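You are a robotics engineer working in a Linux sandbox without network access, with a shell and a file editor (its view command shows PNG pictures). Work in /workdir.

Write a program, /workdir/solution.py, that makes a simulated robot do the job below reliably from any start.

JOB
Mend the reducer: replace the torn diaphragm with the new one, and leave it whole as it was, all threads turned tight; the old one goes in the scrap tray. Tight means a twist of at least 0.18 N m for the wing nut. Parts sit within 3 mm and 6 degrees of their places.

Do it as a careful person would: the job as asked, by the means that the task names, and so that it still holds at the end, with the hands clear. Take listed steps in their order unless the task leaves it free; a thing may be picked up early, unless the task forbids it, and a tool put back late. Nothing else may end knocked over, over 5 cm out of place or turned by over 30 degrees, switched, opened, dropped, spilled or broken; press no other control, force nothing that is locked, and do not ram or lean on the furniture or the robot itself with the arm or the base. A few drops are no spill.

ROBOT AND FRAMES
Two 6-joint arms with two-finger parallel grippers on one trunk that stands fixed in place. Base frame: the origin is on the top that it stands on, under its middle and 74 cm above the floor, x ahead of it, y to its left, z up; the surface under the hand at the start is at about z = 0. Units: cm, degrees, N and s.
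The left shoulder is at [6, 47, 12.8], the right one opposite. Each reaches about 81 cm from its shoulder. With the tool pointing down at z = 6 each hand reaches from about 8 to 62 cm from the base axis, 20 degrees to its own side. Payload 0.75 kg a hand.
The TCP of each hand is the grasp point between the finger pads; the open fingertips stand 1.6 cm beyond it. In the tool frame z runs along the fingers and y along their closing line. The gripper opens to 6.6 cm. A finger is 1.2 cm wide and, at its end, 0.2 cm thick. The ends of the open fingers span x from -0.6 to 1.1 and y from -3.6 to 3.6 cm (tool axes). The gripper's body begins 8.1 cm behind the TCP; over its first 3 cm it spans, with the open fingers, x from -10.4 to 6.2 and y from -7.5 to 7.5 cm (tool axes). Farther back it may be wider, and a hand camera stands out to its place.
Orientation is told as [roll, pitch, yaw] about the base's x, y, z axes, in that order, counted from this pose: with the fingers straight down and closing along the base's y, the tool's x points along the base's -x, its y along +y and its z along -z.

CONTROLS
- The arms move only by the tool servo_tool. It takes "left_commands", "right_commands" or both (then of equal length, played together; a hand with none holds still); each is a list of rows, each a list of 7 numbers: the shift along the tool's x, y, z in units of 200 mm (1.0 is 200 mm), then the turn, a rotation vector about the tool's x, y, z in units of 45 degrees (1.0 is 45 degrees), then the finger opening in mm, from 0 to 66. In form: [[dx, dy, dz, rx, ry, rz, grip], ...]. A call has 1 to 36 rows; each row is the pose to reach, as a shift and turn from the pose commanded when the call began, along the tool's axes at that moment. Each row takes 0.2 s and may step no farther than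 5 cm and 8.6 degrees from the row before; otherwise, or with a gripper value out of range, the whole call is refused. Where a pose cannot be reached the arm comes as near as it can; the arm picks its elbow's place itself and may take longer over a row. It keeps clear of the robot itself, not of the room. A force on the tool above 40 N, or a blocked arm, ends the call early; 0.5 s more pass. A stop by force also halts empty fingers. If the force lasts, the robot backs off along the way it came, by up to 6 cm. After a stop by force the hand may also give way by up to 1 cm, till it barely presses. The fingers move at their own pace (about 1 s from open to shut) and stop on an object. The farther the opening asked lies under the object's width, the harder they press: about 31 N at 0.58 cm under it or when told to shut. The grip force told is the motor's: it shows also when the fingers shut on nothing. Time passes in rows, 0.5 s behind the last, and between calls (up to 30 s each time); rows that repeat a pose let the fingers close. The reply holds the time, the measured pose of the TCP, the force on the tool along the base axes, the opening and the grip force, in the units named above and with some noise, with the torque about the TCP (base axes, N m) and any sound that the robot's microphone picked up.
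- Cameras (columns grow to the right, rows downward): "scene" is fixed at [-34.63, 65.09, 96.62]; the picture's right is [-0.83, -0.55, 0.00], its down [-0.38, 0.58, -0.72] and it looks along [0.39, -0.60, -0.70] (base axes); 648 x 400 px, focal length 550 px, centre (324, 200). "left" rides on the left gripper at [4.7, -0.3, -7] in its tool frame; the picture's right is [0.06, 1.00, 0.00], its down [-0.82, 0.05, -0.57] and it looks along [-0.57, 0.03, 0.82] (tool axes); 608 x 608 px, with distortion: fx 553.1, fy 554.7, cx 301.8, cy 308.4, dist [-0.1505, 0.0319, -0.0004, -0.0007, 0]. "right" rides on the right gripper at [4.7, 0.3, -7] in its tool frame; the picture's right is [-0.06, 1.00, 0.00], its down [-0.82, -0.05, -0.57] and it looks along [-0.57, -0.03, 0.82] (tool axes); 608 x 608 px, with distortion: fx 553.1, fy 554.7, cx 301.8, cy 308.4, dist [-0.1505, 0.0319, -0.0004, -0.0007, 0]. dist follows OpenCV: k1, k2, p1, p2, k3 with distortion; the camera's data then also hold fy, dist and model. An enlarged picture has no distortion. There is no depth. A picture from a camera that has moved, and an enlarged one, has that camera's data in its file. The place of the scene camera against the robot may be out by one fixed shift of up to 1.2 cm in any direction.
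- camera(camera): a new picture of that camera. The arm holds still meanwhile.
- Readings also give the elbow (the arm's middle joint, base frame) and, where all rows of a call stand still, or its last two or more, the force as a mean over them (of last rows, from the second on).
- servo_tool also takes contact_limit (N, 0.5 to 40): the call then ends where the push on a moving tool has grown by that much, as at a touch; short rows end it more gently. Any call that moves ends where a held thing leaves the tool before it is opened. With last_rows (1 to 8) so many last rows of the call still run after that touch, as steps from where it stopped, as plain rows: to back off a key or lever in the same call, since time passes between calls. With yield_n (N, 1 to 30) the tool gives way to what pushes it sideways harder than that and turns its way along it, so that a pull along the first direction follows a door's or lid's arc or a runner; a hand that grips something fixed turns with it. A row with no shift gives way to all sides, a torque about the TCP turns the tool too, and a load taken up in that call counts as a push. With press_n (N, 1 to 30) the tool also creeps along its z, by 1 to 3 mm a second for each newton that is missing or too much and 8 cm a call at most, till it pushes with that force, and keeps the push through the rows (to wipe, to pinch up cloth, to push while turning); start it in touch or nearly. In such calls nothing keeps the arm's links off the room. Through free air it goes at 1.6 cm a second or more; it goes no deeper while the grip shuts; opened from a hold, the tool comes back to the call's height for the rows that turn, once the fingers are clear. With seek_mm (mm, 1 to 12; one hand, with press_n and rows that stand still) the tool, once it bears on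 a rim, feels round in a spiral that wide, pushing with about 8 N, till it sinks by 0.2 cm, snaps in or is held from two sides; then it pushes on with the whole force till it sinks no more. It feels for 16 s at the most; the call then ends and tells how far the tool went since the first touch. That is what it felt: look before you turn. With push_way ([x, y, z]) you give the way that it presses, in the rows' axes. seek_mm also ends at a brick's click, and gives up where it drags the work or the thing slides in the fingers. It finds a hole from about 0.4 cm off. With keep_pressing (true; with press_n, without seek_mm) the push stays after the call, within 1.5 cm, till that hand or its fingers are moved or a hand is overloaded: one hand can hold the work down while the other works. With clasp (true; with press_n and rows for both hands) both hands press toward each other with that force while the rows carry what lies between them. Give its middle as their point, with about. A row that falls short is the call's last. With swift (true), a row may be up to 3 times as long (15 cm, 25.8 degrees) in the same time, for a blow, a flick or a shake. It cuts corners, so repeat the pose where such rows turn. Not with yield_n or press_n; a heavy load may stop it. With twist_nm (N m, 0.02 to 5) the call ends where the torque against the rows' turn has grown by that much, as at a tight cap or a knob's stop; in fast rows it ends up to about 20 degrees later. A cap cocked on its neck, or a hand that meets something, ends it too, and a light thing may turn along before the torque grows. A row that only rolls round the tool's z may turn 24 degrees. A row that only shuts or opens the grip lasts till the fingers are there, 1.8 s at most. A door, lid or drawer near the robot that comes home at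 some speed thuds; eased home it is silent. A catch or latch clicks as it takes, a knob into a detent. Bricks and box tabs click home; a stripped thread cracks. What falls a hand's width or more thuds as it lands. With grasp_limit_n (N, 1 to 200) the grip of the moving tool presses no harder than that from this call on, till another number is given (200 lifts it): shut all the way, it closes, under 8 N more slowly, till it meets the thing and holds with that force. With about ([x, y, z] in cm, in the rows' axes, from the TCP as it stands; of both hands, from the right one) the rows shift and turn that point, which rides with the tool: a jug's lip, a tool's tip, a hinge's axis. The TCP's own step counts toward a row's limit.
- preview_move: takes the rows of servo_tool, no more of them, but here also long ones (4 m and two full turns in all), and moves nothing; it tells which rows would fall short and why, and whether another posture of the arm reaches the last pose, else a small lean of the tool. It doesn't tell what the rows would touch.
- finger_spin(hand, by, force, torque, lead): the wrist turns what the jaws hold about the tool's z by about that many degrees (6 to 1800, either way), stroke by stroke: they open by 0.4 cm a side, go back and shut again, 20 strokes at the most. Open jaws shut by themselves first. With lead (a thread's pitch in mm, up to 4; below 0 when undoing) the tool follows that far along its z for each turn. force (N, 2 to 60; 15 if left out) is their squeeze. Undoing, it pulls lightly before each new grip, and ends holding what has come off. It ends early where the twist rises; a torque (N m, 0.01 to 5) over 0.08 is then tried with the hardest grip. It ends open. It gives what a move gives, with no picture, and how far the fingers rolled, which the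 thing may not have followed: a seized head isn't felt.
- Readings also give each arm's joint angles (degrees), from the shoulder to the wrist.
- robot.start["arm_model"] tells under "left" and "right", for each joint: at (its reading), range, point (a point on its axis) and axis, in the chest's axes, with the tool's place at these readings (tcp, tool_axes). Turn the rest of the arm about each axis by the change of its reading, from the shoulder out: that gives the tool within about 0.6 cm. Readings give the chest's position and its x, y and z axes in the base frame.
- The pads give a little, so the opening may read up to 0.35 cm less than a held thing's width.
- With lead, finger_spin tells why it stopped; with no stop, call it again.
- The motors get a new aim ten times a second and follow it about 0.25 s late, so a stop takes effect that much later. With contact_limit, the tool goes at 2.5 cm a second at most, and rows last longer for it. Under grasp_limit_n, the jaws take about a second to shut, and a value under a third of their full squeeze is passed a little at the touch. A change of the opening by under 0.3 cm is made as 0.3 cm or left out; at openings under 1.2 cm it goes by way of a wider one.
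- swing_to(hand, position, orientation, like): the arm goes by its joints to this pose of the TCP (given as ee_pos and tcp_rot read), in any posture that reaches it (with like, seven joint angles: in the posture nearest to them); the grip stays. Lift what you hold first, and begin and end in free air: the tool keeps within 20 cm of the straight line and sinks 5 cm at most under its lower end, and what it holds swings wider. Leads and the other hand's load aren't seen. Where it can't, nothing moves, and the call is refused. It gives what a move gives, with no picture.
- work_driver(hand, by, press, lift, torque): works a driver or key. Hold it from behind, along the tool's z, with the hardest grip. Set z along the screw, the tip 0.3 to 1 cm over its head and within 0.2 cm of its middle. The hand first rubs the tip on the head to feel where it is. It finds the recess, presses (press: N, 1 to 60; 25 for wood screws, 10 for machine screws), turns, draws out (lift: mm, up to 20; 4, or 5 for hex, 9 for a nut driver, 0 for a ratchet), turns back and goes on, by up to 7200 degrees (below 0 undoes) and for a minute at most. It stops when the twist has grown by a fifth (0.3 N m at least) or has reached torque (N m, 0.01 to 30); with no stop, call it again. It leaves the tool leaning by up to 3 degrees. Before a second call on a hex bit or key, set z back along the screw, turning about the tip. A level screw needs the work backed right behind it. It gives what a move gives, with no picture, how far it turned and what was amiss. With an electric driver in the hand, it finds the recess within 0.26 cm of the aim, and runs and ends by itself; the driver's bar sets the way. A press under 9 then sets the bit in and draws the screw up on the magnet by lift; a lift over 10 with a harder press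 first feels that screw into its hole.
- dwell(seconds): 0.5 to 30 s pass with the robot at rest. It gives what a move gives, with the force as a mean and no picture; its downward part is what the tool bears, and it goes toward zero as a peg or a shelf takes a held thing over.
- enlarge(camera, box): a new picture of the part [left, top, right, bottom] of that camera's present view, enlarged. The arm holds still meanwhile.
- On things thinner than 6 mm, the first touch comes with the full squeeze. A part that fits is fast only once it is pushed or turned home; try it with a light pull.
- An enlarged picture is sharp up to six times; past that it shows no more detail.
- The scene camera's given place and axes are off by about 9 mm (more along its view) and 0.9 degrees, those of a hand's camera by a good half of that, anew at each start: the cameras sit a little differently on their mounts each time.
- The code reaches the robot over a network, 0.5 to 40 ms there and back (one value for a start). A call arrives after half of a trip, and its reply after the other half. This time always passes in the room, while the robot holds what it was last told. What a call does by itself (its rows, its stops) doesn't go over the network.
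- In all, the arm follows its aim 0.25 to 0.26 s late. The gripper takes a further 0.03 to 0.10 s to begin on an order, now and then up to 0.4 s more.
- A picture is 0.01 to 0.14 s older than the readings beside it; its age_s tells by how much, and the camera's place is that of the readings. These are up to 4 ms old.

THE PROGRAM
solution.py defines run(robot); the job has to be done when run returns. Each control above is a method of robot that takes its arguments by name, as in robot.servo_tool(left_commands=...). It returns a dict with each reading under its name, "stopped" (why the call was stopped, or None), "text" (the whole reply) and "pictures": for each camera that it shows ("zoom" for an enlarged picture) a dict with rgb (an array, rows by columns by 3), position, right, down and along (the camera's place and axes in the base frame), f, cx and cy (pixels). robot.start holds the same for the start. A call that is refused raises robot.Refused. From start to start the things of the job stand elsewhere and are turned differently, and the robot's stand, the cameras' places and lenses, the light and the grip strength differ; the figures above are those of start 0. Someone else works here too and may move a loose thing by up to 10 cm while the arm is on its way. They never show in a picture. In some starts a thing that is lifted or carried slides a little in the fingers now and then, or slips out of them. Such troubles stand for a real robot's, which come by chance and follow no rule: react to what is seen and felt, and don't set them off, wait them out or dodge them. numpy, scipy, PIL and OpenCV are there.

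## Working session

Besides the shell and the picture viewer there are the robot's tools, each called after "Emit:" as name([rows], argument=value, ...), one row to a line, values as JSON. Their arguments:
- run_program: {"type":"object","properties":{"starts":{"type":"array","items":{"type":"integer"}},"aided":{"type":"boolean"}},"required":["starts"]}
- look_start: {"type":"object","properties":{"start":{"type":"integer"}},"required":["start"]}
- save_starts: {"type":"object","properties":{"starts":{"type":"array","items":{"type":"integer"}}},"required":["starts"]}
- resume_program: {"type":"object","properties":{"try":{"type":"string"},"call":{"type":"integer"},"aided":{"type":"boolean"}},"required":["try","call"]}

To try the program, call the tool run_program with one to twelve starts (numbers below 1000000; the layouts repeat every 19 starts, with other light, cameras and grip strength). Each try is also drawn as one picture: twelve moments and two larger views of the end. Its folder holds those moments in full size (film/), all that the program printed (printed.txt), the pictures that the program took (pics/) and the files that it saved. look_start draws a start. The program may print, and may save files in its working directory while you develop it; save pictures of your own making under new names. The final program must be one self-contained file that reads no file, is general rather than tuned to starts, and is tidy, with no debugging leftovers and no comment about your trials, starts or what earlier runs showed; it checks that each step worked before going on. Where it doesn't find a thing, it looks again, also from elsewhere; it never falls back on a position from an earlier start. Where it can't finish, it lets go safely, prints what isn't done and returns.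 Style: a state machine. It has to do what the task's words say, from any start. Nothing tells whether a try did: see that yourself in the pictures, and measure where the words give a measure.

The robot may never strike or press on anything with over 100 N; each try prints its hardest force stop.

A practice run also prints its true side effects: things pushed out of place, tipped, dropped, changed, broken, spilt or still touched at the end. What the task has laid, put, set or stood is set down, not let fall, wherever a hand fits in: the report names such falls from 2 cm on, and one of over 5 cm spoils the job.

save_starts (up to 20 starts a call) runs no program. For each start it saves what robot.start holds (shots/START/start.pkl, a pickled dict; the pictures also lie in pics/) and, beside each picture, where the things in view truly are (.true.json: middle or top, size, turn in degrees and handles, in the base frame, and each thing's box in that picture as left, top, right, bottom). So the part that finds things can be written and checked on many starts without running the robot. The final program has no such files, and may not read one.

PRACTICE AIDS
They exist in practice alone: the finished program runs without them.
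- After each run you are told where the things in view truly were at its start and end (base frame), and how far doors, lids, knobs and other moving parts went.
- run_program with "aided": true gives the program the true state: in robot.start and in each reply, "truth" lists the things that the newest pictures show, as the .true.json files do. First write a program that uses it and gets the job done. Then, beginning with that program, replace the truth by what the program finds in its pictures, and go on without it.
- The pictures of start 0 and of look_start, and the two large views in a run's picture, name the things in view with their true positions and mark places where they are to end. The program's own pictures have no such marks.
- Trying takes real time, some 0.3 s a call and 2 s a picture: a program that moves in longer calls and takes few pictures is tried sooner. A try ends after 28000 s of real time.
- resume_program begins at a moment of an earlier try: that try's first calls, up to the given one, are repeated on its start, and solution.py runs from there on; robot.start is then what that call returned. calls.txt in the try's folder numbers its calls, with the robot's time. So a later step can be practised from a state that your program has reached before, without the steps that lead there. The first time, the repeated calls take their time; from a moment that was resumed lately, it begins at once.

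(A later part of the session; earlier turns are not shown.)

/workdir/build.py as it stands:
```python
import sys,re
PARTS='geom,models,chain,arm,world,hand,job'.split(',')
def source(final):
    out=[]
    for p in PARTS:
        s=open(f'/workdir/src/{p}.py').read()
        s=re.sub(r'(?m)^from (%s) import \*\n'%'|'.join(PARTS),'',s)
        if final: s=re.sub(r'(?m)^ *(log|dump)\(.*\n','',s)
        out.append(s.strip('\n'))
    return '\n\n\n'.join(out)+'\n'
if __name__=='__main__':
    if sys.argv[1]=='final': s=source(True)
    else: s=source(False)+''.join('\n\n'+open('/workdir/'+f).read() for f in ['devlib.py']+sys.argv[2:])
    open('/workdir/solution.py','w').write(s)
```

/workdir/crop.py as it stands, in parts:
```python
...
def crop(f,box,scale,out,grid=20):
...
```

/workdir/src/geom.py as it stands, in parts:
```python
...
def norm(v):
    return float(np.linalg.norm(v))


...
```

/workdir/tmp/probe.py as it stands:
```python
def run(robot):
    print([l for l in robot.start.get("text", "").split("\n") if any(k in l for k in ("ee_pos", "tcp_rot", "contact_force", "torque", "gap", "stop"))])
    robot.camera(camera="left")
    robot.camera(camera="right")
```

View /workdir/tmp/m.png

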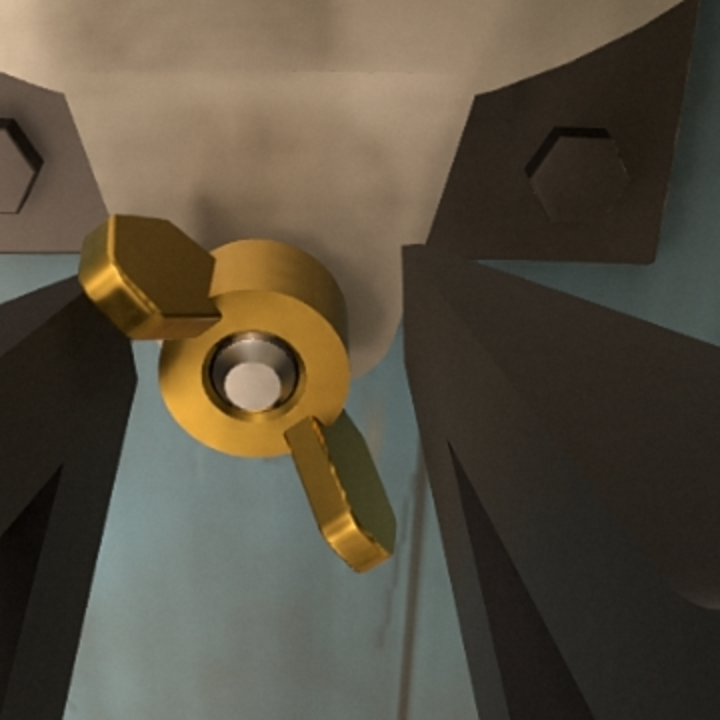

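```bash
cd /workdir && cat > t33.py <<'EOF'
import pickle,glob,sys,numpy as np
np.set_printoptions(suppress=True,precision=2,linewidth=200)
rows=[]
for pat in sys.argv[1:]:
  for run in sorted(glob.glob(f'runs/{pat}*')):
    try: C,_=pickle.load(open(run+'/calls.pkl','rb'))
    except FileNotFoundError: continue
    count={}
    for k in range(1,len(C)):
        n,kw,r,st=C[k]; side='left' if 'left_commands' in kw else 'right'; p=C[k-1][2]
        if 'set_grip' in st and r[side+'_finger_gap']>p[side+'_finger_gap']+0.2 and any(f in st for f in('run_down','undo')):
            kind='down' if 'run_down' in st else 'undo'
            if p[side+'_finger_gap']>2.1: continue
            d=np.array(r[side+'_ee_pos'])-p[side+'_ee_pos']
            rows.append((run[5:],n,kind,'rel' if 'release' in st else 'back',np.linalg.norm(d),d,p[side+'_finger_gap'],r[side+'_finger_gap'],np.array(r[side+'_contact_force']),r['stopped'] and r['stopped'][:60]))
for kind in('undo','down'):
    for w in('back','rel'):
        s=np.array([r[4] for r in rows if r[2]==kind and r[3]==w])
        if len(s): print(kind,w,len(s),'median %.3f'%np.median(s),'>0.1',(s>0.1).sum(),'>0.2',(s>0.2).sum(),'>0.3',(s>0.3).sum())
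for r in sorted(rows,key=lambda r:-r[4])[:16]: print(*r[:4],'%.2f'%r[4],*r[5:])
EOF
python3 t33.py 042 044 045 049 051
```

```text
undo back 1450 median 0.071 >0.1 479 >0.2 59 >0.3 5
down back 1199 median 0.066 >0.1 372 >0.2 39 >0.3 2
down rel 101 median 0.041 >0.1 14 >0.2 3 >0.3 3
049_start277 182 undo back 0.53 [0.24 0.47 0.04] 1.37 3.95 [-0.3 -1.7 -1.4] None
049_start286 484 down rel 0.49 [-0.48 -0.11  0.  ] 1.47 2.46 [-3.  -2.5  1.9] None
044_start262 487 down rel 0.48 [-0.47  0.05  0.06] 1.52 2.46 [-7.4  5.6 13. ] None
045_start270 599 down rel 0.41 [-0.39 -0.12  0.07] 1.48 2.55 [-3.4  1.6 -2.3] None
049_start277 547 down back 0.38 [ 0.13  0.36 -0.01] 1.22 4.03 [0.4 2.6 1.5] None
045_start272 578 down back 0.36 [0.35 0.06 0.01] 1.53 4.02 [-1.1  1.8 -0.2] None
051_start296 194 undo back 0.33 [ 0.33 -0.02  0.01] 1.51 4.03 [-0.2 -2.9 -0.5] None
042_start245 184 undo back 0.32 [ 0.31 -0.08 -0.01] 1.58 3.97 [0.7 6.3 1. ] None
045_start264 94 undo back 0.31 [-0.28 -0.13  0.03] 1.54 4.03 [ 1.4 -1.3  1.3] None
045_start269 88 undo back 0.30 [-0.05 -0.3  -0.01] 1.36 3.96 [-0.3  1.4 -0.9] None
051_start296 202 undo back 0.29 [ 0.27 -0.06  0.07] 1.44 4.03 [0.2 2.3 0.6] None
044_start246 188 undo back 0.28 [-0.27 -0.09  0.  ] 1.51 4.01 [ 0.6 -2.3  0.3] None
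044_start254 223 undo back 0.28 [ 0.27 -0.07 -0.01] 1.37 3.95 [ 0.  -0.4  0.3] None
044_start258 185 undo back 0.28 [ 0.27 -0.07  0.  ] 1.55 3.96 [0.  3.6 0.6] None
042_start250 80 undo back 0.26 [-0.18 -0.19  0.01] 1.43 4.03 [-0.4  0.3 -2. ] None
045_start265 197 undo back 0.26 [-0.25 -0.06  0.04] 1.55 3.94 [-0.4  2.8 -1.3] None
```

```bash
cd /workdir && cat > solution.py <<'EOF'
def run(robot):
    r = robot.start
    side = min(("left", "right"), key=lambda s: r[s + "_ee_pos"][2])
    def show(tag, r):
        print(tag, r[side + "_ee_pos"], r[side + "_tcp_rot"], r[side + "_contact_force"], r[side + "_wrist_torque"], r[side + "_finger_gap"], (r["stopped"] or "")[:70])
    def go(tag, rows):
        show(tag, robot.servo_tool(**{side + "_commands": rows}))
    show("start", r)
    go("back", [[0, 0, 0, 0, 0, -k * 10 / 45, 15] for k in (1, 2)])
    go("open", [[0, 0, 0, 0, 0, 0, 26]] * 3)
    go("up", [[0, 0, -k * 0.7 / 20, 0, 0, 0, 26] for k in range(1, 7)])
EOF
```

```text
(no output)
```

Emit:
resume_program(try="050_start291", call=610)

```text
start 291: the program ran to its end; ended at 1148 s after 3 calls; force stops 0; side effects: none; picture: runs/056_start291/film.png
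truly, at the start (base frame, cm): new diaphragm middle [15.1, 29.3, 1.1], turned -70.0 degrees; reducer cover middle [14.5, 9.0, 7.1], turned -90.0 degrees; wing nut middle [14.5, 15.6, 6.5], turned -90.0 degrees; wing nut middle [14.5, 2.4, 6.5], turned -90.0 degrees; scrap top [14.5, -22.0, 0.4], turned -90.0 degrees; leaflet middle [35.1, 20.7, 13.3], turned -90.0 degrees; white spirit bottle middle [52.0, 68.0, 12.2], turned -100.0 degrees; scrap tray middle [14.5, -22.0, 1.4], turned -90.0 degrees
truly, at the end (base frame, cm): reducer cover middle [14.6, 8.9, 7.1], turned -90.0 degrees; wing nut middle [14.5, 15.6, 6.5], turned -2.0 degrees; wing nut middle [14.5, 2.4, 6.5], turned -136.0 degrees; torn diaphragm middle [14.5, -21.6, 1.5], turned -132.0 degrees; scrap top [14.5, -21.8, 0.4], turned -90.0 degrees; scrap tray middle [14.5, -21.8, 1.4], turned -90.0 degrees; leaflet middle [35.1, 20.7, 13.3], turned -90.0 degrees
start [13.67, 1.49, 8.32] [2.3, -0.3, -98.6] [0.3, -2.7, -2.0] [0.3, 0.12, -0.15] 1.54 stopped in row 23 (left hand): the torque grew by the amount asked; th
back [13.84, 1.26, 8.33] [2.2, -1.8, -79.0] [2.8, -4.3, -7.8] [0.12, 0.13, -0.19] 1.54 
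open [13.39, 1.18, 8.39] [1.9, -1.8, -78.4] [-0.9, -2.7, -1.5] [-0.22, 0.11, -0.09] 2.5 
up [13.64, 1.68, 11.04] [2.2, 0.5, -78.0] [0.3, 2.3, -5.1] [-0.26, -0.04, -0.01] 2.56
```

```bash
cd /workdir && cp solution.py tmp/probe2.py && python3 build.py final && python3 - <<'EOF'
import pickle
for run,c in(('049_start286',484),('044_start262',487),('045_start270',599)):
    C,_=pickle.load(open(f'runs/{run}/calls.pkl','rb'))
    for n,k,r,st in C:
        s='left' if 'left_commands' in k else 'right'
        if c-3<=n<=c+1: print(run,n,st[1:3],r[s+'_ee_pos'],r[s+'_tcp_rot'][2],r[s+'_contact_force'],r[s+'_finger_gap'],(r['stopped'] or '')[:60])
EOF
```

```text
049_start286 481 ['set_grip', 'stroke'] [14.94, 11.08, 8.46] 14.7 [-0.5, -2.3, 0.2] 1.52 
049_start286 482 ['roll', 'stroke'] [14.63, 10.82, 8.5] -81.8 [0.7, -3.0, 0.6] 1.47 stopped in row 16 (left hand): the torque grew by the amount
049_start286 483 ['relax', 'release'] [14.63, 10.83, 8.51] -82.0 [-0.8, 2.7, -5.0] 1.47 
049_start286 484 ['set_grip', 'release'] [14.15, 10.72, 8.51] -82.3 [-3.0, -2.5, 1.9] 2.46 
049_start286 485 ['play', 'move'] [14.86, 10.67, 12.46] -81.8 [0.2, 0.9, -4.4] 2.55 
044_start262 484 ['set_grip', 'stroke'] [29.13, 15.06, 8.44] 38.6 [-1.7, 0.4, -0.3] 1.52 
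044_start262 485 ['roll', 'stroke'] [28.81, 14.79, 8.45] -82.2 [2.9, -2.8, -1.6] 1.52 stopped in row 19 (left hand): the torque grew by the amount
044_start262 486 ['relax', 'release'] [28.82, 14.79, 8.45] -81.7 [-1.2, -0.8, 5.2] 1.52 
044_start262 487 ['set_grip', 'release'] [28.35, 14.84, 8.51] -81.8 [-7.4, 5.6, 13.0] 2.46 
044_start262 488 ['play', 'move'] [29.2, 14.72, 11.97] -82.7 [0.3, 0.0, -5.8] 2.61 
045_start270 596 ['set_grip', 'stroke'] [29.26, 2.89, 8.7] 30.8 [1.3, -2.9, -0.6] 1.48 
045_start270 597 ['roll', 'stroke'] [28.91, 2.7, 8.78] -79.1 [2.5, -5.6, 4.5] 1.51 stopped in row 17 (left hand): the torque grew by the amount
045_start270 598 ['relax', 'release'] [28.85, 2.64, 8.89] -79.2 [-2.5, 4.3, -4.4] 1.48 
045_start270 599 ['set_grip', 'release'] [28.46, 2.52, 8.96] -79.5 [-3.4, 1.6, -2.3] 2.55 
045_start270 600 ['play', 'move'] [29.08, 2.6, 12.68] -79.4 [-1.0, 1.2, -5.3] 2.58 
```

```bash
cd /workdir && sed -e '/go("open"/d' -e 's/0, 0, 0, 26\] for k in range(1, 7)/0, 0, 0, 15] for k in range(1, 7)/' tmp/probe2.py > solution.py && tail -4 solution.py
```

```text
        show(tag, robot.servo_tool(**{side + "_commands": rows}))
    show("start", r)
    go("back", [[0, 0, 0, 0, 0, -k * 10 / 45, 15] for k in (1, 2)])
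    go("up", [[0, 0, -k * 0.7 / 20, 0, 0, 0, 15] for k in range(1, 7)])
```

Emit:
resume_program(try="050_start291", call=610)

```text
start 291: the program ran to its end; ended at 1146 s after 2 calls; force stops 1, the hardest at 44 N; side effects: gr nut1 is still touched; picture: runs/057_start291/film.png
truly, at the start (base frame, cm): new diaphragm middle [15.1, 29.3, 1.1], turned -70.0 degrees; reducer cover middle [14.5, 9.0, 7.1], turned -90.0 degrees; wing nut middle [14.5, 15.6, 6.5], turned -90.0 degrees; wing nut middle [14.5, 2.4, 6.5], turned -90.0 degrees; scrap top [14.5, -22.0, 0.4], turned -90.0 degrees; leaflet middle [35.1, 20.7, 13.3], turned -90.0 degrees; white spirit bottle middle [52.0, 68.0, 12.2], turned -100.0 degrees; scrap tray middle [14.5, -22.0, 1.4], turned -90.0 degrees
truly, at the end (base frame, cm): reducer cover middle [14.6, 8.9, 7.1], turned -90.0 degrees; wing nut middle [14.5, 15.6, 6.5], turned -2.0 degrees; wing nut middle [14.5, 2.4, 6.5], turned -119.0 degrees; torn diaphragm middle [14.5, -21.6, 1.5], turned -132.0 degrees; scrap top [14.5, -21.8, 0.4], turned -90.0 degrees; scrap tray middle [14.5, -21.8, 1.4], turned -90.0 degrees; leaflet middle [35.1, 20.7, 13.3], turned -90.0 degrees
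start [13.67, 1.49, 8.32] [2.3, -0.3, -98.6] [0.3, -2.7, -2.0] [0.3, 0.12, -0.15] 1.54 stopped in row 23 (left hand): the torque grew by the amount asked; th
back [13.84, 1.26, 8.33] [2.2, -1.8, -79.0] [2.8, -4.3, -7.8] [0.12, 0.13, -0.19] 1.54 
up [13.71, 1.4, 8.39] [2.0, -0.1, -77.9] [-0.1, 0.9, 4.6] [0.1, 0.02, 0.06] 1.54 stopped in row 6 (left hand): the force on the tool passed its limit a
```

Emit:
resume_program(try="044_start262", call=485)

```text
start 262: the program ran to its end; ended at 886 s after 2 calls; force stops 0; side effects: none; picture: runs/058_start262/film.png
truly, at the start (base frame, cm): new diaphragm middle [13.1, 19.7, 1.1], turned -45.0 degrees; reducer cover middle [29.5, 9.0, 7.1], turned -90.0 degrees; wing nut middle [29.5, 15.6, 6.5], turned -90.0 degrees; wing nut middle [29.5, 2.4, 6.5], turned -90.0 degrees; scrap top [29.5, -22.0, 0.4], turned -90.0 degrees; leaflet middle [54.6, 16.1, 13.3], turned -88.0 degrees; scrap tray middle [29.5, -22.0, 1.4], turned -90.0 degrees
truly, at the end (base frame, cm): reducer cover middle [29.4, 9.1, 7.1], turned -90.0 degrees; wing nut middle [29.5, 15.6, 6.5], turned 151.0 degrees; wing nut middle [30.0, 26.0, 0.9], turned 137.0 degrees; torn diaphragm middle [29.6, -22.0, 1.5], turned -110.0 degrees; scrap top [29.5, -22.0, 0.4], turned -90.0 degrees; leaflet middle [54.6, 16.1, 13.3], turned -88.0 degrees; scrap tray middle [29.5, -22.0, 1.4], turned -90.0 degrees
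start [28.81, 14.8, 8.47] [-0.9, -2.6, -82.2] [2.4, -3.3, -0.9] [0.31, -0.01, -0.12] 1.52 stopped in row 19 (left hand): the torque grew by the amount asked; th
back [28.83, 14.77, 8.5] [-1.6, -2.2, -61.6] [0.6, 0.0, 0.5] [-0.04, 0.0, -0.01] 1.48 
up [28.65, 15.09, 11.5] [-1.8, -0.6, -61.5] [-0.7, 0.3, -6.0] [-0.15, -0.18, -0.06] 1.48
```

```bash
cd /workdir && cp tmp/probe.py solution.py
```

```text
(no output)
```

Emit:
resume_program(try="050_start296", call=552)

```text
start 296: the program ran to its end; ended at 1026 s after 2 calls; force stops 1, the hardest at 47 N; side effects: gr nut1 is still touched; picture: runs/059_start296/film.png
truly, at the start (base frame, cm): new diaphragm middle [24.8, 20.5, 1.1], turned 86.0 degrees; reducer cover middle [14.5, 4.0, 7.1], turned -90.0 degrees; wing nut middle [14.5, 10.6, 6.5], turned -90.0 degrees; wing nut middle [14.5, -2.6, 6.5], turned -90.0 degrees; scrap top [14.5, -27.0, 0.4], turned -90.0 degrees; leaflet middle [46.7, 5.8, 13.3], turned -84.0 degrees; scrap tray middle [14.5, -27.0, 1.4], turned -90.0 degrees
truly, at the end (base frame, cm): reducer cover middle [14.5, 4.1, 7.1], turned -89.0 degrees; wing nut middle [14.5, 10.6, 6.5], turned -31.0 degrees; wing nut middle [14.5, -2.6, 6.9], turned 129.0 degrees; torn diaphragm middle [14.4, -26.8, 1.5], turned -136.0 degrees; scrap top [14.5, -27.0, 0.4], turned -90.0 degrees; scrap tray middle [14.5, -27.0, 1.4], turned -90.0 degrees; leaflet middle [46.7, 5.8, 13.3], turned -84.0 degrees
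['left_ee_pos: [25.3, 45.41, 31.29]', 'left_tcp_rot: [0.2, -5.0, -107.8]', 'left_contact_force: [0.0, -0.3, 0.2]', 'left_wrist_torque: [0.0, 0.01, -0.02]', 'left_finger_gap: 6.59', 'right_ee_pos: [14.29, -2.59, 7.65]', 'right_tcp_rot: [-0.3, 0.3, -86.7]', 'right_contact_force: [1.9, 11.0, 0.3]', 'right_wrist_torque: [-0.01, -0.05, 0.08]', 'right_finger_gap: 1.4', 'stops so far: 1, the hardest at 47 N']
```

Emit:
resume_program(try="050_start298", call=574)

```text
start 298: the program ran to its end; ended at 1067 s after 2 calls; force stops 1, the hardest at 40 N; side effects: none; picture: runs/060_start298/film.png
truly, at the start (base frame, cm): new diaphragm middle [27.4, 20.2, 1.1], turned -111.0 degrees; reducer cover middle [14.5, 14.0, 7.1], turned -90.0 degrees; wing nut middle [14.5, 20.6, 6.5], turned -90.0 degrees; wing nut middle [14.5, 7.4, 6.5], turned -90.0 degrees; scrap top [14.5, -17.0, 0.4], turned -90.0 degrees; leaflet middle [46.0, 5.6, 13.3], turned -94.0 degrees; scrap tray middle [14.5, -17.0, 1.4], turned -90.0 degrees
truly, at the end (base frame, cm): reducer cover middle [14.4, 14.0, 7.1], turned -90.0 degrees; wing nut middle [14.5, 20.6, 6.5], turned 17.0 degrees; wing nut middle [14.5, 7.4, 6.6], turned -104.0 degrees; torn diaphragm middle [14.4, -16.9, 1.5], turned -112.0 degrees; scrap top [14.5, -17.0, 0.4], turned -90.0 degrees; scrap tray middle [14.5, -17.0, 1.4], turned -90.0 degrees; leaflet middle [46.0, 5.6, 13.3], turned -94.0 degrees
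['left_ee_pos: [14.99, 8.41, 8.06]', 'left_tcp_rot: [-2.9, 0.7, -107.8]', 'left_contact_force: [0.2, -1.4, 1.2]', 'left_wrist_torque: [0.14, -0.03, -0.06]', 'left_finger_gap: 1.52', 'right_ee_pos: [26.87, -48.0, 30.62]', 'right_tcp_rot: [0.2, 4.2, 107.1]', 'right_contact_force: [0.5, 0.5, 0.4]', 'right_wrist_torque: [0.01, 0.02, 0.01]', 'right_finger_gap: 6.56', 'stops so far: 1, the hardest at 40 N', 'stopped in row 13 (left hand): the force on the tool passed its limit at 40 N (the readings are from after the stop); the commanded pose is now the measured one']
```

```bash
cd /workdir && python3 build.py final
```

```text
(no output)
```

```bash
cd /workdir && python3 - <<'EOF'
from PIL import Image
import glob
W=Image.new('RGB',(1300,650))
for k,(r,s) in enumerate((('059_start296','right'),('060_start298','left'))):
    f=sorted(glob.glob(f'/workdir/runs/{r}/pics/*{s}.png'))[-1]
    W.paste(Image.open(f).convert('RGB').crop((150,80,450,380)).resize((650,650),Image.BICUBIC),(650*k,0))
W.save('/workdir/tmp/m.png')
EOF
```

```text
(no output)
```

View /workdir/tmp/m.png

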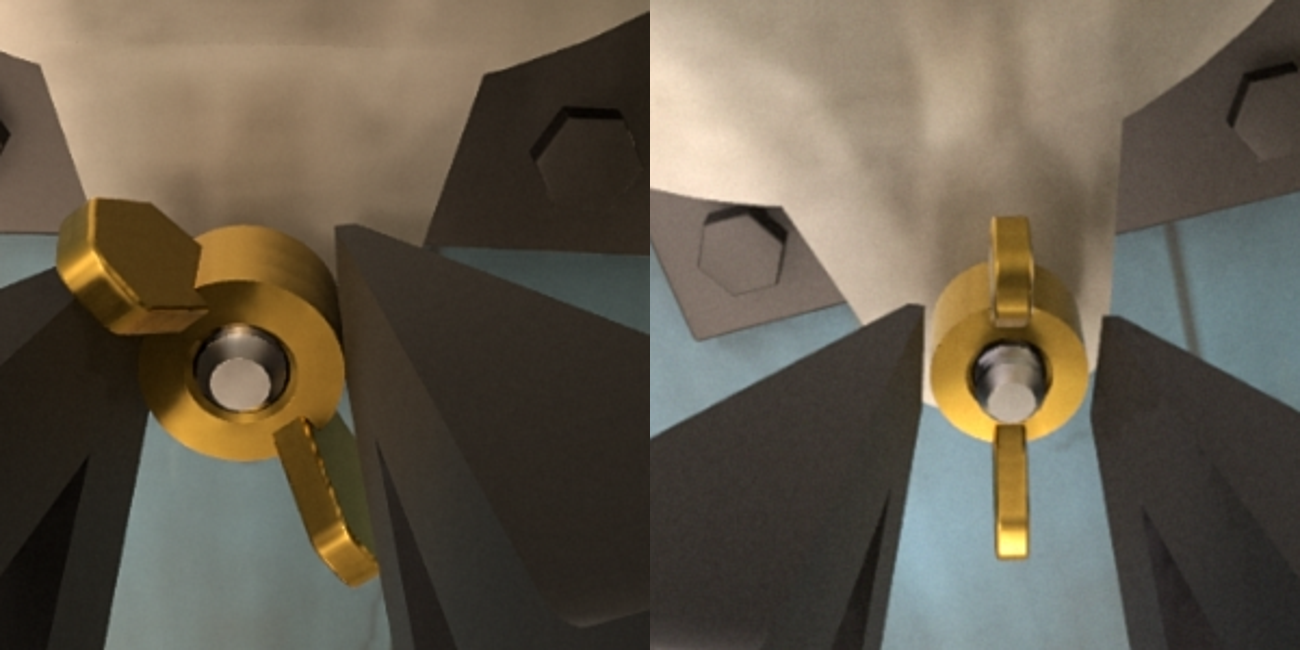

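```bash
cd /workdir && ls && wc -l src/*.py && cat src/job.py
```

```text
build.py
crop.py
dev.py
devlib.py
e1.py
e2.py
e3.py
e4.py
e5.py
e6.py
e7.py
e8.py
ed.py
lib0.py
lint.py
mk.sh
mont.py
old
pics
plot.py
runs
s1.sh
shots
solution.py
src
start0
t1.py
t10.py
t11.py
t12.py
t13.py
t14.py
t15.py
t16.py
t17.py
t18.py
t19.py
t2.py
t20.py
t21.py
t21b.py
t22.py
t23.py
t24.py
t25.py
t26.py
t27.py
t28.py
t29.py
t3.py
t30.py
t31.py
t32.py
t33.py
t4.py
t5.py
t6.py
t7.py
t8.py
t9.py
tmp
xlib.py
  231 src/arm.py
   64 src/chain.py
  326 src/geom.py
  439 src/hand.py
  288 src/job.py
   84 src/models.py
  328 src/world.py
 1760 total
from hand import *

# ---------------------------------------------------------------- the job, as a state machine


class State(enum.Enum):
    """Each state is run by the method of its name, which returns the next state."""

    CLEAR_VIEW = "clear the view of the table"
    SURVEY = "find the reducer and its leaflet"
    UNDO_NUTS = "take off the wing nuts"
    LIFT_COVER = "lift off the cover"
    SCRAP_TORN = "put the torn diaphragm in the scrap tray"
    SEAT_NEW = "seat the new diaphragm"
    REFIT_COVER = "put the cover back"
    START_NUTS = "put the wing nuts on their studs"
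    RUN_NUTS = "run the wing nuts down"
    TIGHTEN_NUTS = "turn the wing nuts tight"
    CHECK_SCRAP = "see that the torn diaphragm still lies in the tray"
    FINISH = "take the hands away"

    SEARCH = "find the loose things"
    RIGHT_FALLEN = "set a fallen thing down flat"
    RECOVER = "get clear after a trouble"
    GIVE_UP = "let go and stop"


STEPS = list(State)[:list(State).index(State.FINISH) + 1]       # the job's own steps; the other states serve them


class Job:
    TRIES = 6       # troubles that one state may meet

    def __init__(self, robot):
        self.robot, self.bench = robot, Bench()
        self.hands = [Hand(robot, side, self.bench) for side in ("left", "right")]
        self.pending = State.CLEAR_VIEW         # the step to go on with after a recovery or a search
        self.troubles = collections.Counter()

    def run(self):
        state = self.pending
        while state is not None:
            if state in STEPS:
                self.pending = state
            log('=====', state.name); STAGE[0] = state.name; keep(self, state)
            try:
                state = getattr(self, state.name.lower())()
            except (Trouble, self.robot.Refused) as trouble:
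                print(f"Trouble in the step '{state.value}': {trouble}")
                log('TROUBLE', trouble)
                self.troubles[self.pending] += 1
                state = State.RECOVER if self.troubles[self.pending] <= self.TRIES else State.GIVE_UP

    # -- helpers

    def call(self, at, thing=None, goal=None):
        """The hand best fit to work at a place, or to take a thing from there to a goal or else to a free spot.

        The other one gets out of the way."""
        def effort(hand):
            reach = norm(at[:2, 3] - hand.base) - 2 * hand.sign
            if thing is None:
                return reach
            try:
                hand.plan_grasp(thing, goal)
                return reach + (2 * apart(self.bench.free_spot(hand, thing), at) if goal is None else 0.0)
            except Trouble:
                return np.inf

        chosen, other = sorted(self.hands, key=effort)
        other.park()
        return chosen

    def outlooks(self):
        """Pictures of the table, each with its camera's pose, whether that pose can be trusted, and what blocks the view.

        First comes the scene, with the arms in two postures, and then what the hands see from high up."""
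        for reach in (36, 20):
            for hand in self.hands:
                hand.park(reach=reach)
            scene = View(self.robot.camera(camera="scene")["pictures"]["scene"])
            yield scene, scene.told, True, []
        for look, hand in itertools.product((105, 70, 140), self.hands):
            hand.park(look)
            yield hand.look(), hand.camera, hand.calibrated, [(fingers(hand.gap), inv(hand.mount))]

    def scan(self, shape, yaws, least):
        """Places on the table where a shape seems to stand, from one outlook after the other."""
        bench, step, known = self.bench, 12, [(MAST, np.eye(4))]
        shrink = {FRESH: 1, NUT: 1, LEAFLET: 3}.get(shape, 2)
        if shape not in (CLOSED, LEAFLET):
            known += [(OPEN, bench.reducer), (LEAFLET, bench.leaflet)]
            known += [(thing.shape, thing.at) for thing in bench.things if not thing.lost]
        for view, camera, trusted, blockers in self.outlooks():
            back = inv(camera)
            blockers += [(other, back @ at) for other, at in known]
            guesses = [back @ flat(x, y, 0, yaw) for x in range(0, 66, step) for y in range(-48, 49, step) for yaw in yaws]
            guesses = [g for g in guesses if g[2, 3] > 20 and view.inside(view.project(g[None, :3, 3]), -20)[0]]
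            window = 0.65 * step * view.focal[0] / min(g[2, 3] for g in guesses)
            guesses = [g for g in guesses if view.unhidden(shape, g, blockers)]
            doubt = (2, 4, 4) if not trusted else (1, 1, 1) if shape is LEAFLET else (0.1, 0.3, 0.3)
            fit = view.search(shape, guesses, window, [3, 3, *doubt, 10], blockers, shrink, 12)
            log('scan', fit, fit.merit, pose_step(camera @ fit.at)); dump(view, [(shape, fit.at)] + blockers, 'scan')
            if fit.merit > least and view.unhidden(shape, fit.at, blockers):
                yield upright((camera if trusted else levelled(camera, fit.at)) @ fit.at, 0.0)

    def locate(self, thing):
        """Looks for a lost thing: standing near its last place, askew there, and then all over the table."""
        last = thing.at
        near = [(at, Hand.find) for at in self.bench.resting_places(thing)]
        if near and thing.rests:
            near.append((last, Hand.find_askew))
        afar = ((at, Hand.find) for at in self.scan(thing.shape, range(0, thing.period or 1, 15), 0.33))
        for at, find in itertools.chain(near, afar):
            thing.at = flat(*at[:3, 3], yaw_of(at if last is None else last))
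            with contextlib.suppress(Trouble):
                find(self.call(thing.at), thing)
                return True
        thing.at, thing.askew = last, False
        return False

    # -- the states

    def clear_view(self):
        for hand in self.hands:
            hand.withdraw()
            hand.park()
        return State.SURVEY

    def survey(self):
        bench = self.bench
        for at in self.scan(CLOSED, range(0, 360, 15), 0.33):
            bench.place_reducer(at)
            bench.leaflet = next(self.scan(LEAFLET, range(-48, 49, 8), 0.5), None)
            if bench.leaflet is None:
                raise Trouble("the leaflet isn't found")
            if all(hand.learn_errors() for hand in self.hands):
                self.pending = State.UNDO_NUTS
                return State.SEARCH
        raise Trouble("the reducer isn't made out")

    def search(self):
        bench = self.bench
        for thing in bench.things:
            if thing.lost and not self.locate(thing):
                raise Trouble(f"the {thing.name} isn't found anywhere")
            if thing.askew and thing is bench.torn and bench.in_tray(thing):
                thing.askew = False
            if thing.askew:
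                return State.RIGHT_FALLEN
        return self.pending

    def right_fallen(self):
        thing = next(thing for thing in self.bench.things if thing.askew)
        hand = self.call(thing.at, thing)
        if thing not in self.bench.nuts:
            hand.take(thing)
            hand.put_aside()
            return State.SEARCH
        hand.stand_up(thing)
        if not self.locate(thing) or thing.askew:
            raise Trouble("a wing nut doesn't stand yet")
        return State.SEARCH

    def undo_nuts(self):
        bench = self.bench
        for nut in bench.nuts:
            if nut.stage == "fast" and bench.on_reducer(nut.at):
                hand = self.call(bench.reducer @ nut.stud)
                hand.undo(nut)
                hand.put_aside()
            nut.stage = "off"
        return State.LIFT_COVER

    def lift_cover(self):
        bench, cover = self.bench, self.bench.cover
        if bench.on_reducer(cover.at):
            hand = self.call(cover.at, cover)
            hand.take(cover)
            hand.put_aside()
        return State.SCRAP_TORN

    def scrap_torn(self):
        bench, torn = self.bench, self.bench.torn
        if not bench.in_tray(torn):
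            hand = self.call(bench.tray.at, torn, raised(bench.tray.at, TRAY_FLOOR))
            hand.find(bench.tray)
            floor = upright(bench.tray.at, TRAY_FLOOR)
            hand.take(torn, floor)
            hand.set_down(floor, hand.bearing(floor[:, 3]))
            hand.find(bench.tray)
            hand.find(torn)
        if not bench.in_tray(torn):
            raise Trouble("the torn diaphragm doesn't lie in the tray")
        return State.SEAT_NEW

    def put_in_place(self, thing, entry):
        """Takes a thing to its seat on the reducer, and sees that it sits there."""
        goal = self.bench.reducer @ thing.seat
        hand = self.call(thing.at, thing, goal)
        hand.take(thing, goal)
        hand.fit_on(entry, None if thing.period else hand.bearing(goal[:, 3]))
        hand.release()
        if not hand.sits(thing):
            raise Trouble(f"the {thing.name} doesn't sit in its place")

    def seat_new(self):
        self.put_in_place(self.bench.fresh, FLANGE_Z + 0.1)
        return State.REFIT_COVER

    def refit_cover(self):
        bench = self.bench
        if self.troubles[State.REFIT_COVER] and bench.opened and not self.call(bench.reducer).sits(bench.fresh):
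            self.pending = State.SEAT_NEW
            raise Trouble("the new diaphragm has been pushed off its seat")
        self.put_in_place(bench.cover, STUD_TOP)
        return State.START_NUTS

    def start_nuts(self):
        for nut in self.bench.nuts:
            if nut.stage == "off":
                hand = self.call(nut.at, nut, self.bench.reducer @ nut.seat)
                hand.take(nut)
                hand.fit_on(STUD_TOP, hand.sweep_start(nut) + SWEEP - 30)
                hand.release()
                nut.stage, nut.turns = "started", THREAD_TURNS
                return State.RUN_NUTS
        return State.TIGHTEN_NUTS

    def run_nuts(self):
        for nut in self.bench.nuts:
            if nut.stage == "started":
                hand = self.call(nut.at)
                hand.run_down(nut)
                hand.read_nut(nut)
                log('turns', nut.turns, nut.at[2, 3])
                if nut.at[2, 3] > LUG_TOP + (0.25 if nut.turns > 1.5 else 0.45):
                    nut.turns = THREAD_TURNS - 1
                    hand.undo(nut)
                    nut.stage = "off"
                    raise Trouble("a wing nut binds on its way down")
                nut.stage = "down"
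        return State.START_NUTS

    def tighten_nuts(self):
        for nut in reversed(self.bench.nuts):
            if nut.stage == "down":
                if not self.call(nut.at).tighten(nut):
                    nut.stage, self.pending = "started", State.RUN_NUTS
                    raise Trouble("a wing nut isn't down tight")
                nut.stage = "tight"
        return State.CHECK_SCRAP

    def check_scrap(self):
        hand = self.call(self.bench.tray.at)
        hand.find(self.bench.tray)
        hand.find(self.bench.torn)
        self.scrap_torn()
        return State.FINISH

    def finish(self):
        for hand in self.hands:
            hand.park()
        print("The reducer is mended.")

    def recover(self):
        for thing in self.bench.things:
            thing.lost |= thing.askew
        for hand in self.hands:
            if hand.held is not None:
                hand.put_aside()
            elif hand.tool[2, 3] < 12:
                hand.release(min(hand.gap + 1.0, 6.6))
        return self.pending if self.pending in (State.CLEAR_VIEW, State.SURVEY) else State.SEARCH

    def give_up(self):
        for hand in self.hands:
            for let_go in (hand.put_aside, hand.shed):
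                with contextlib.suppress(Trouble, self.robot.Refused):
                    if hand.held is not None:
                        let_go()
            with contextlib.suppress(Trouble, self.robot.Refused):
                hand.park()
        print("Not done:", "; ".join(step.value for step in STEPS[STEPS.index(self.pending):]))


def run(robot):
    Job(robot).run()
```

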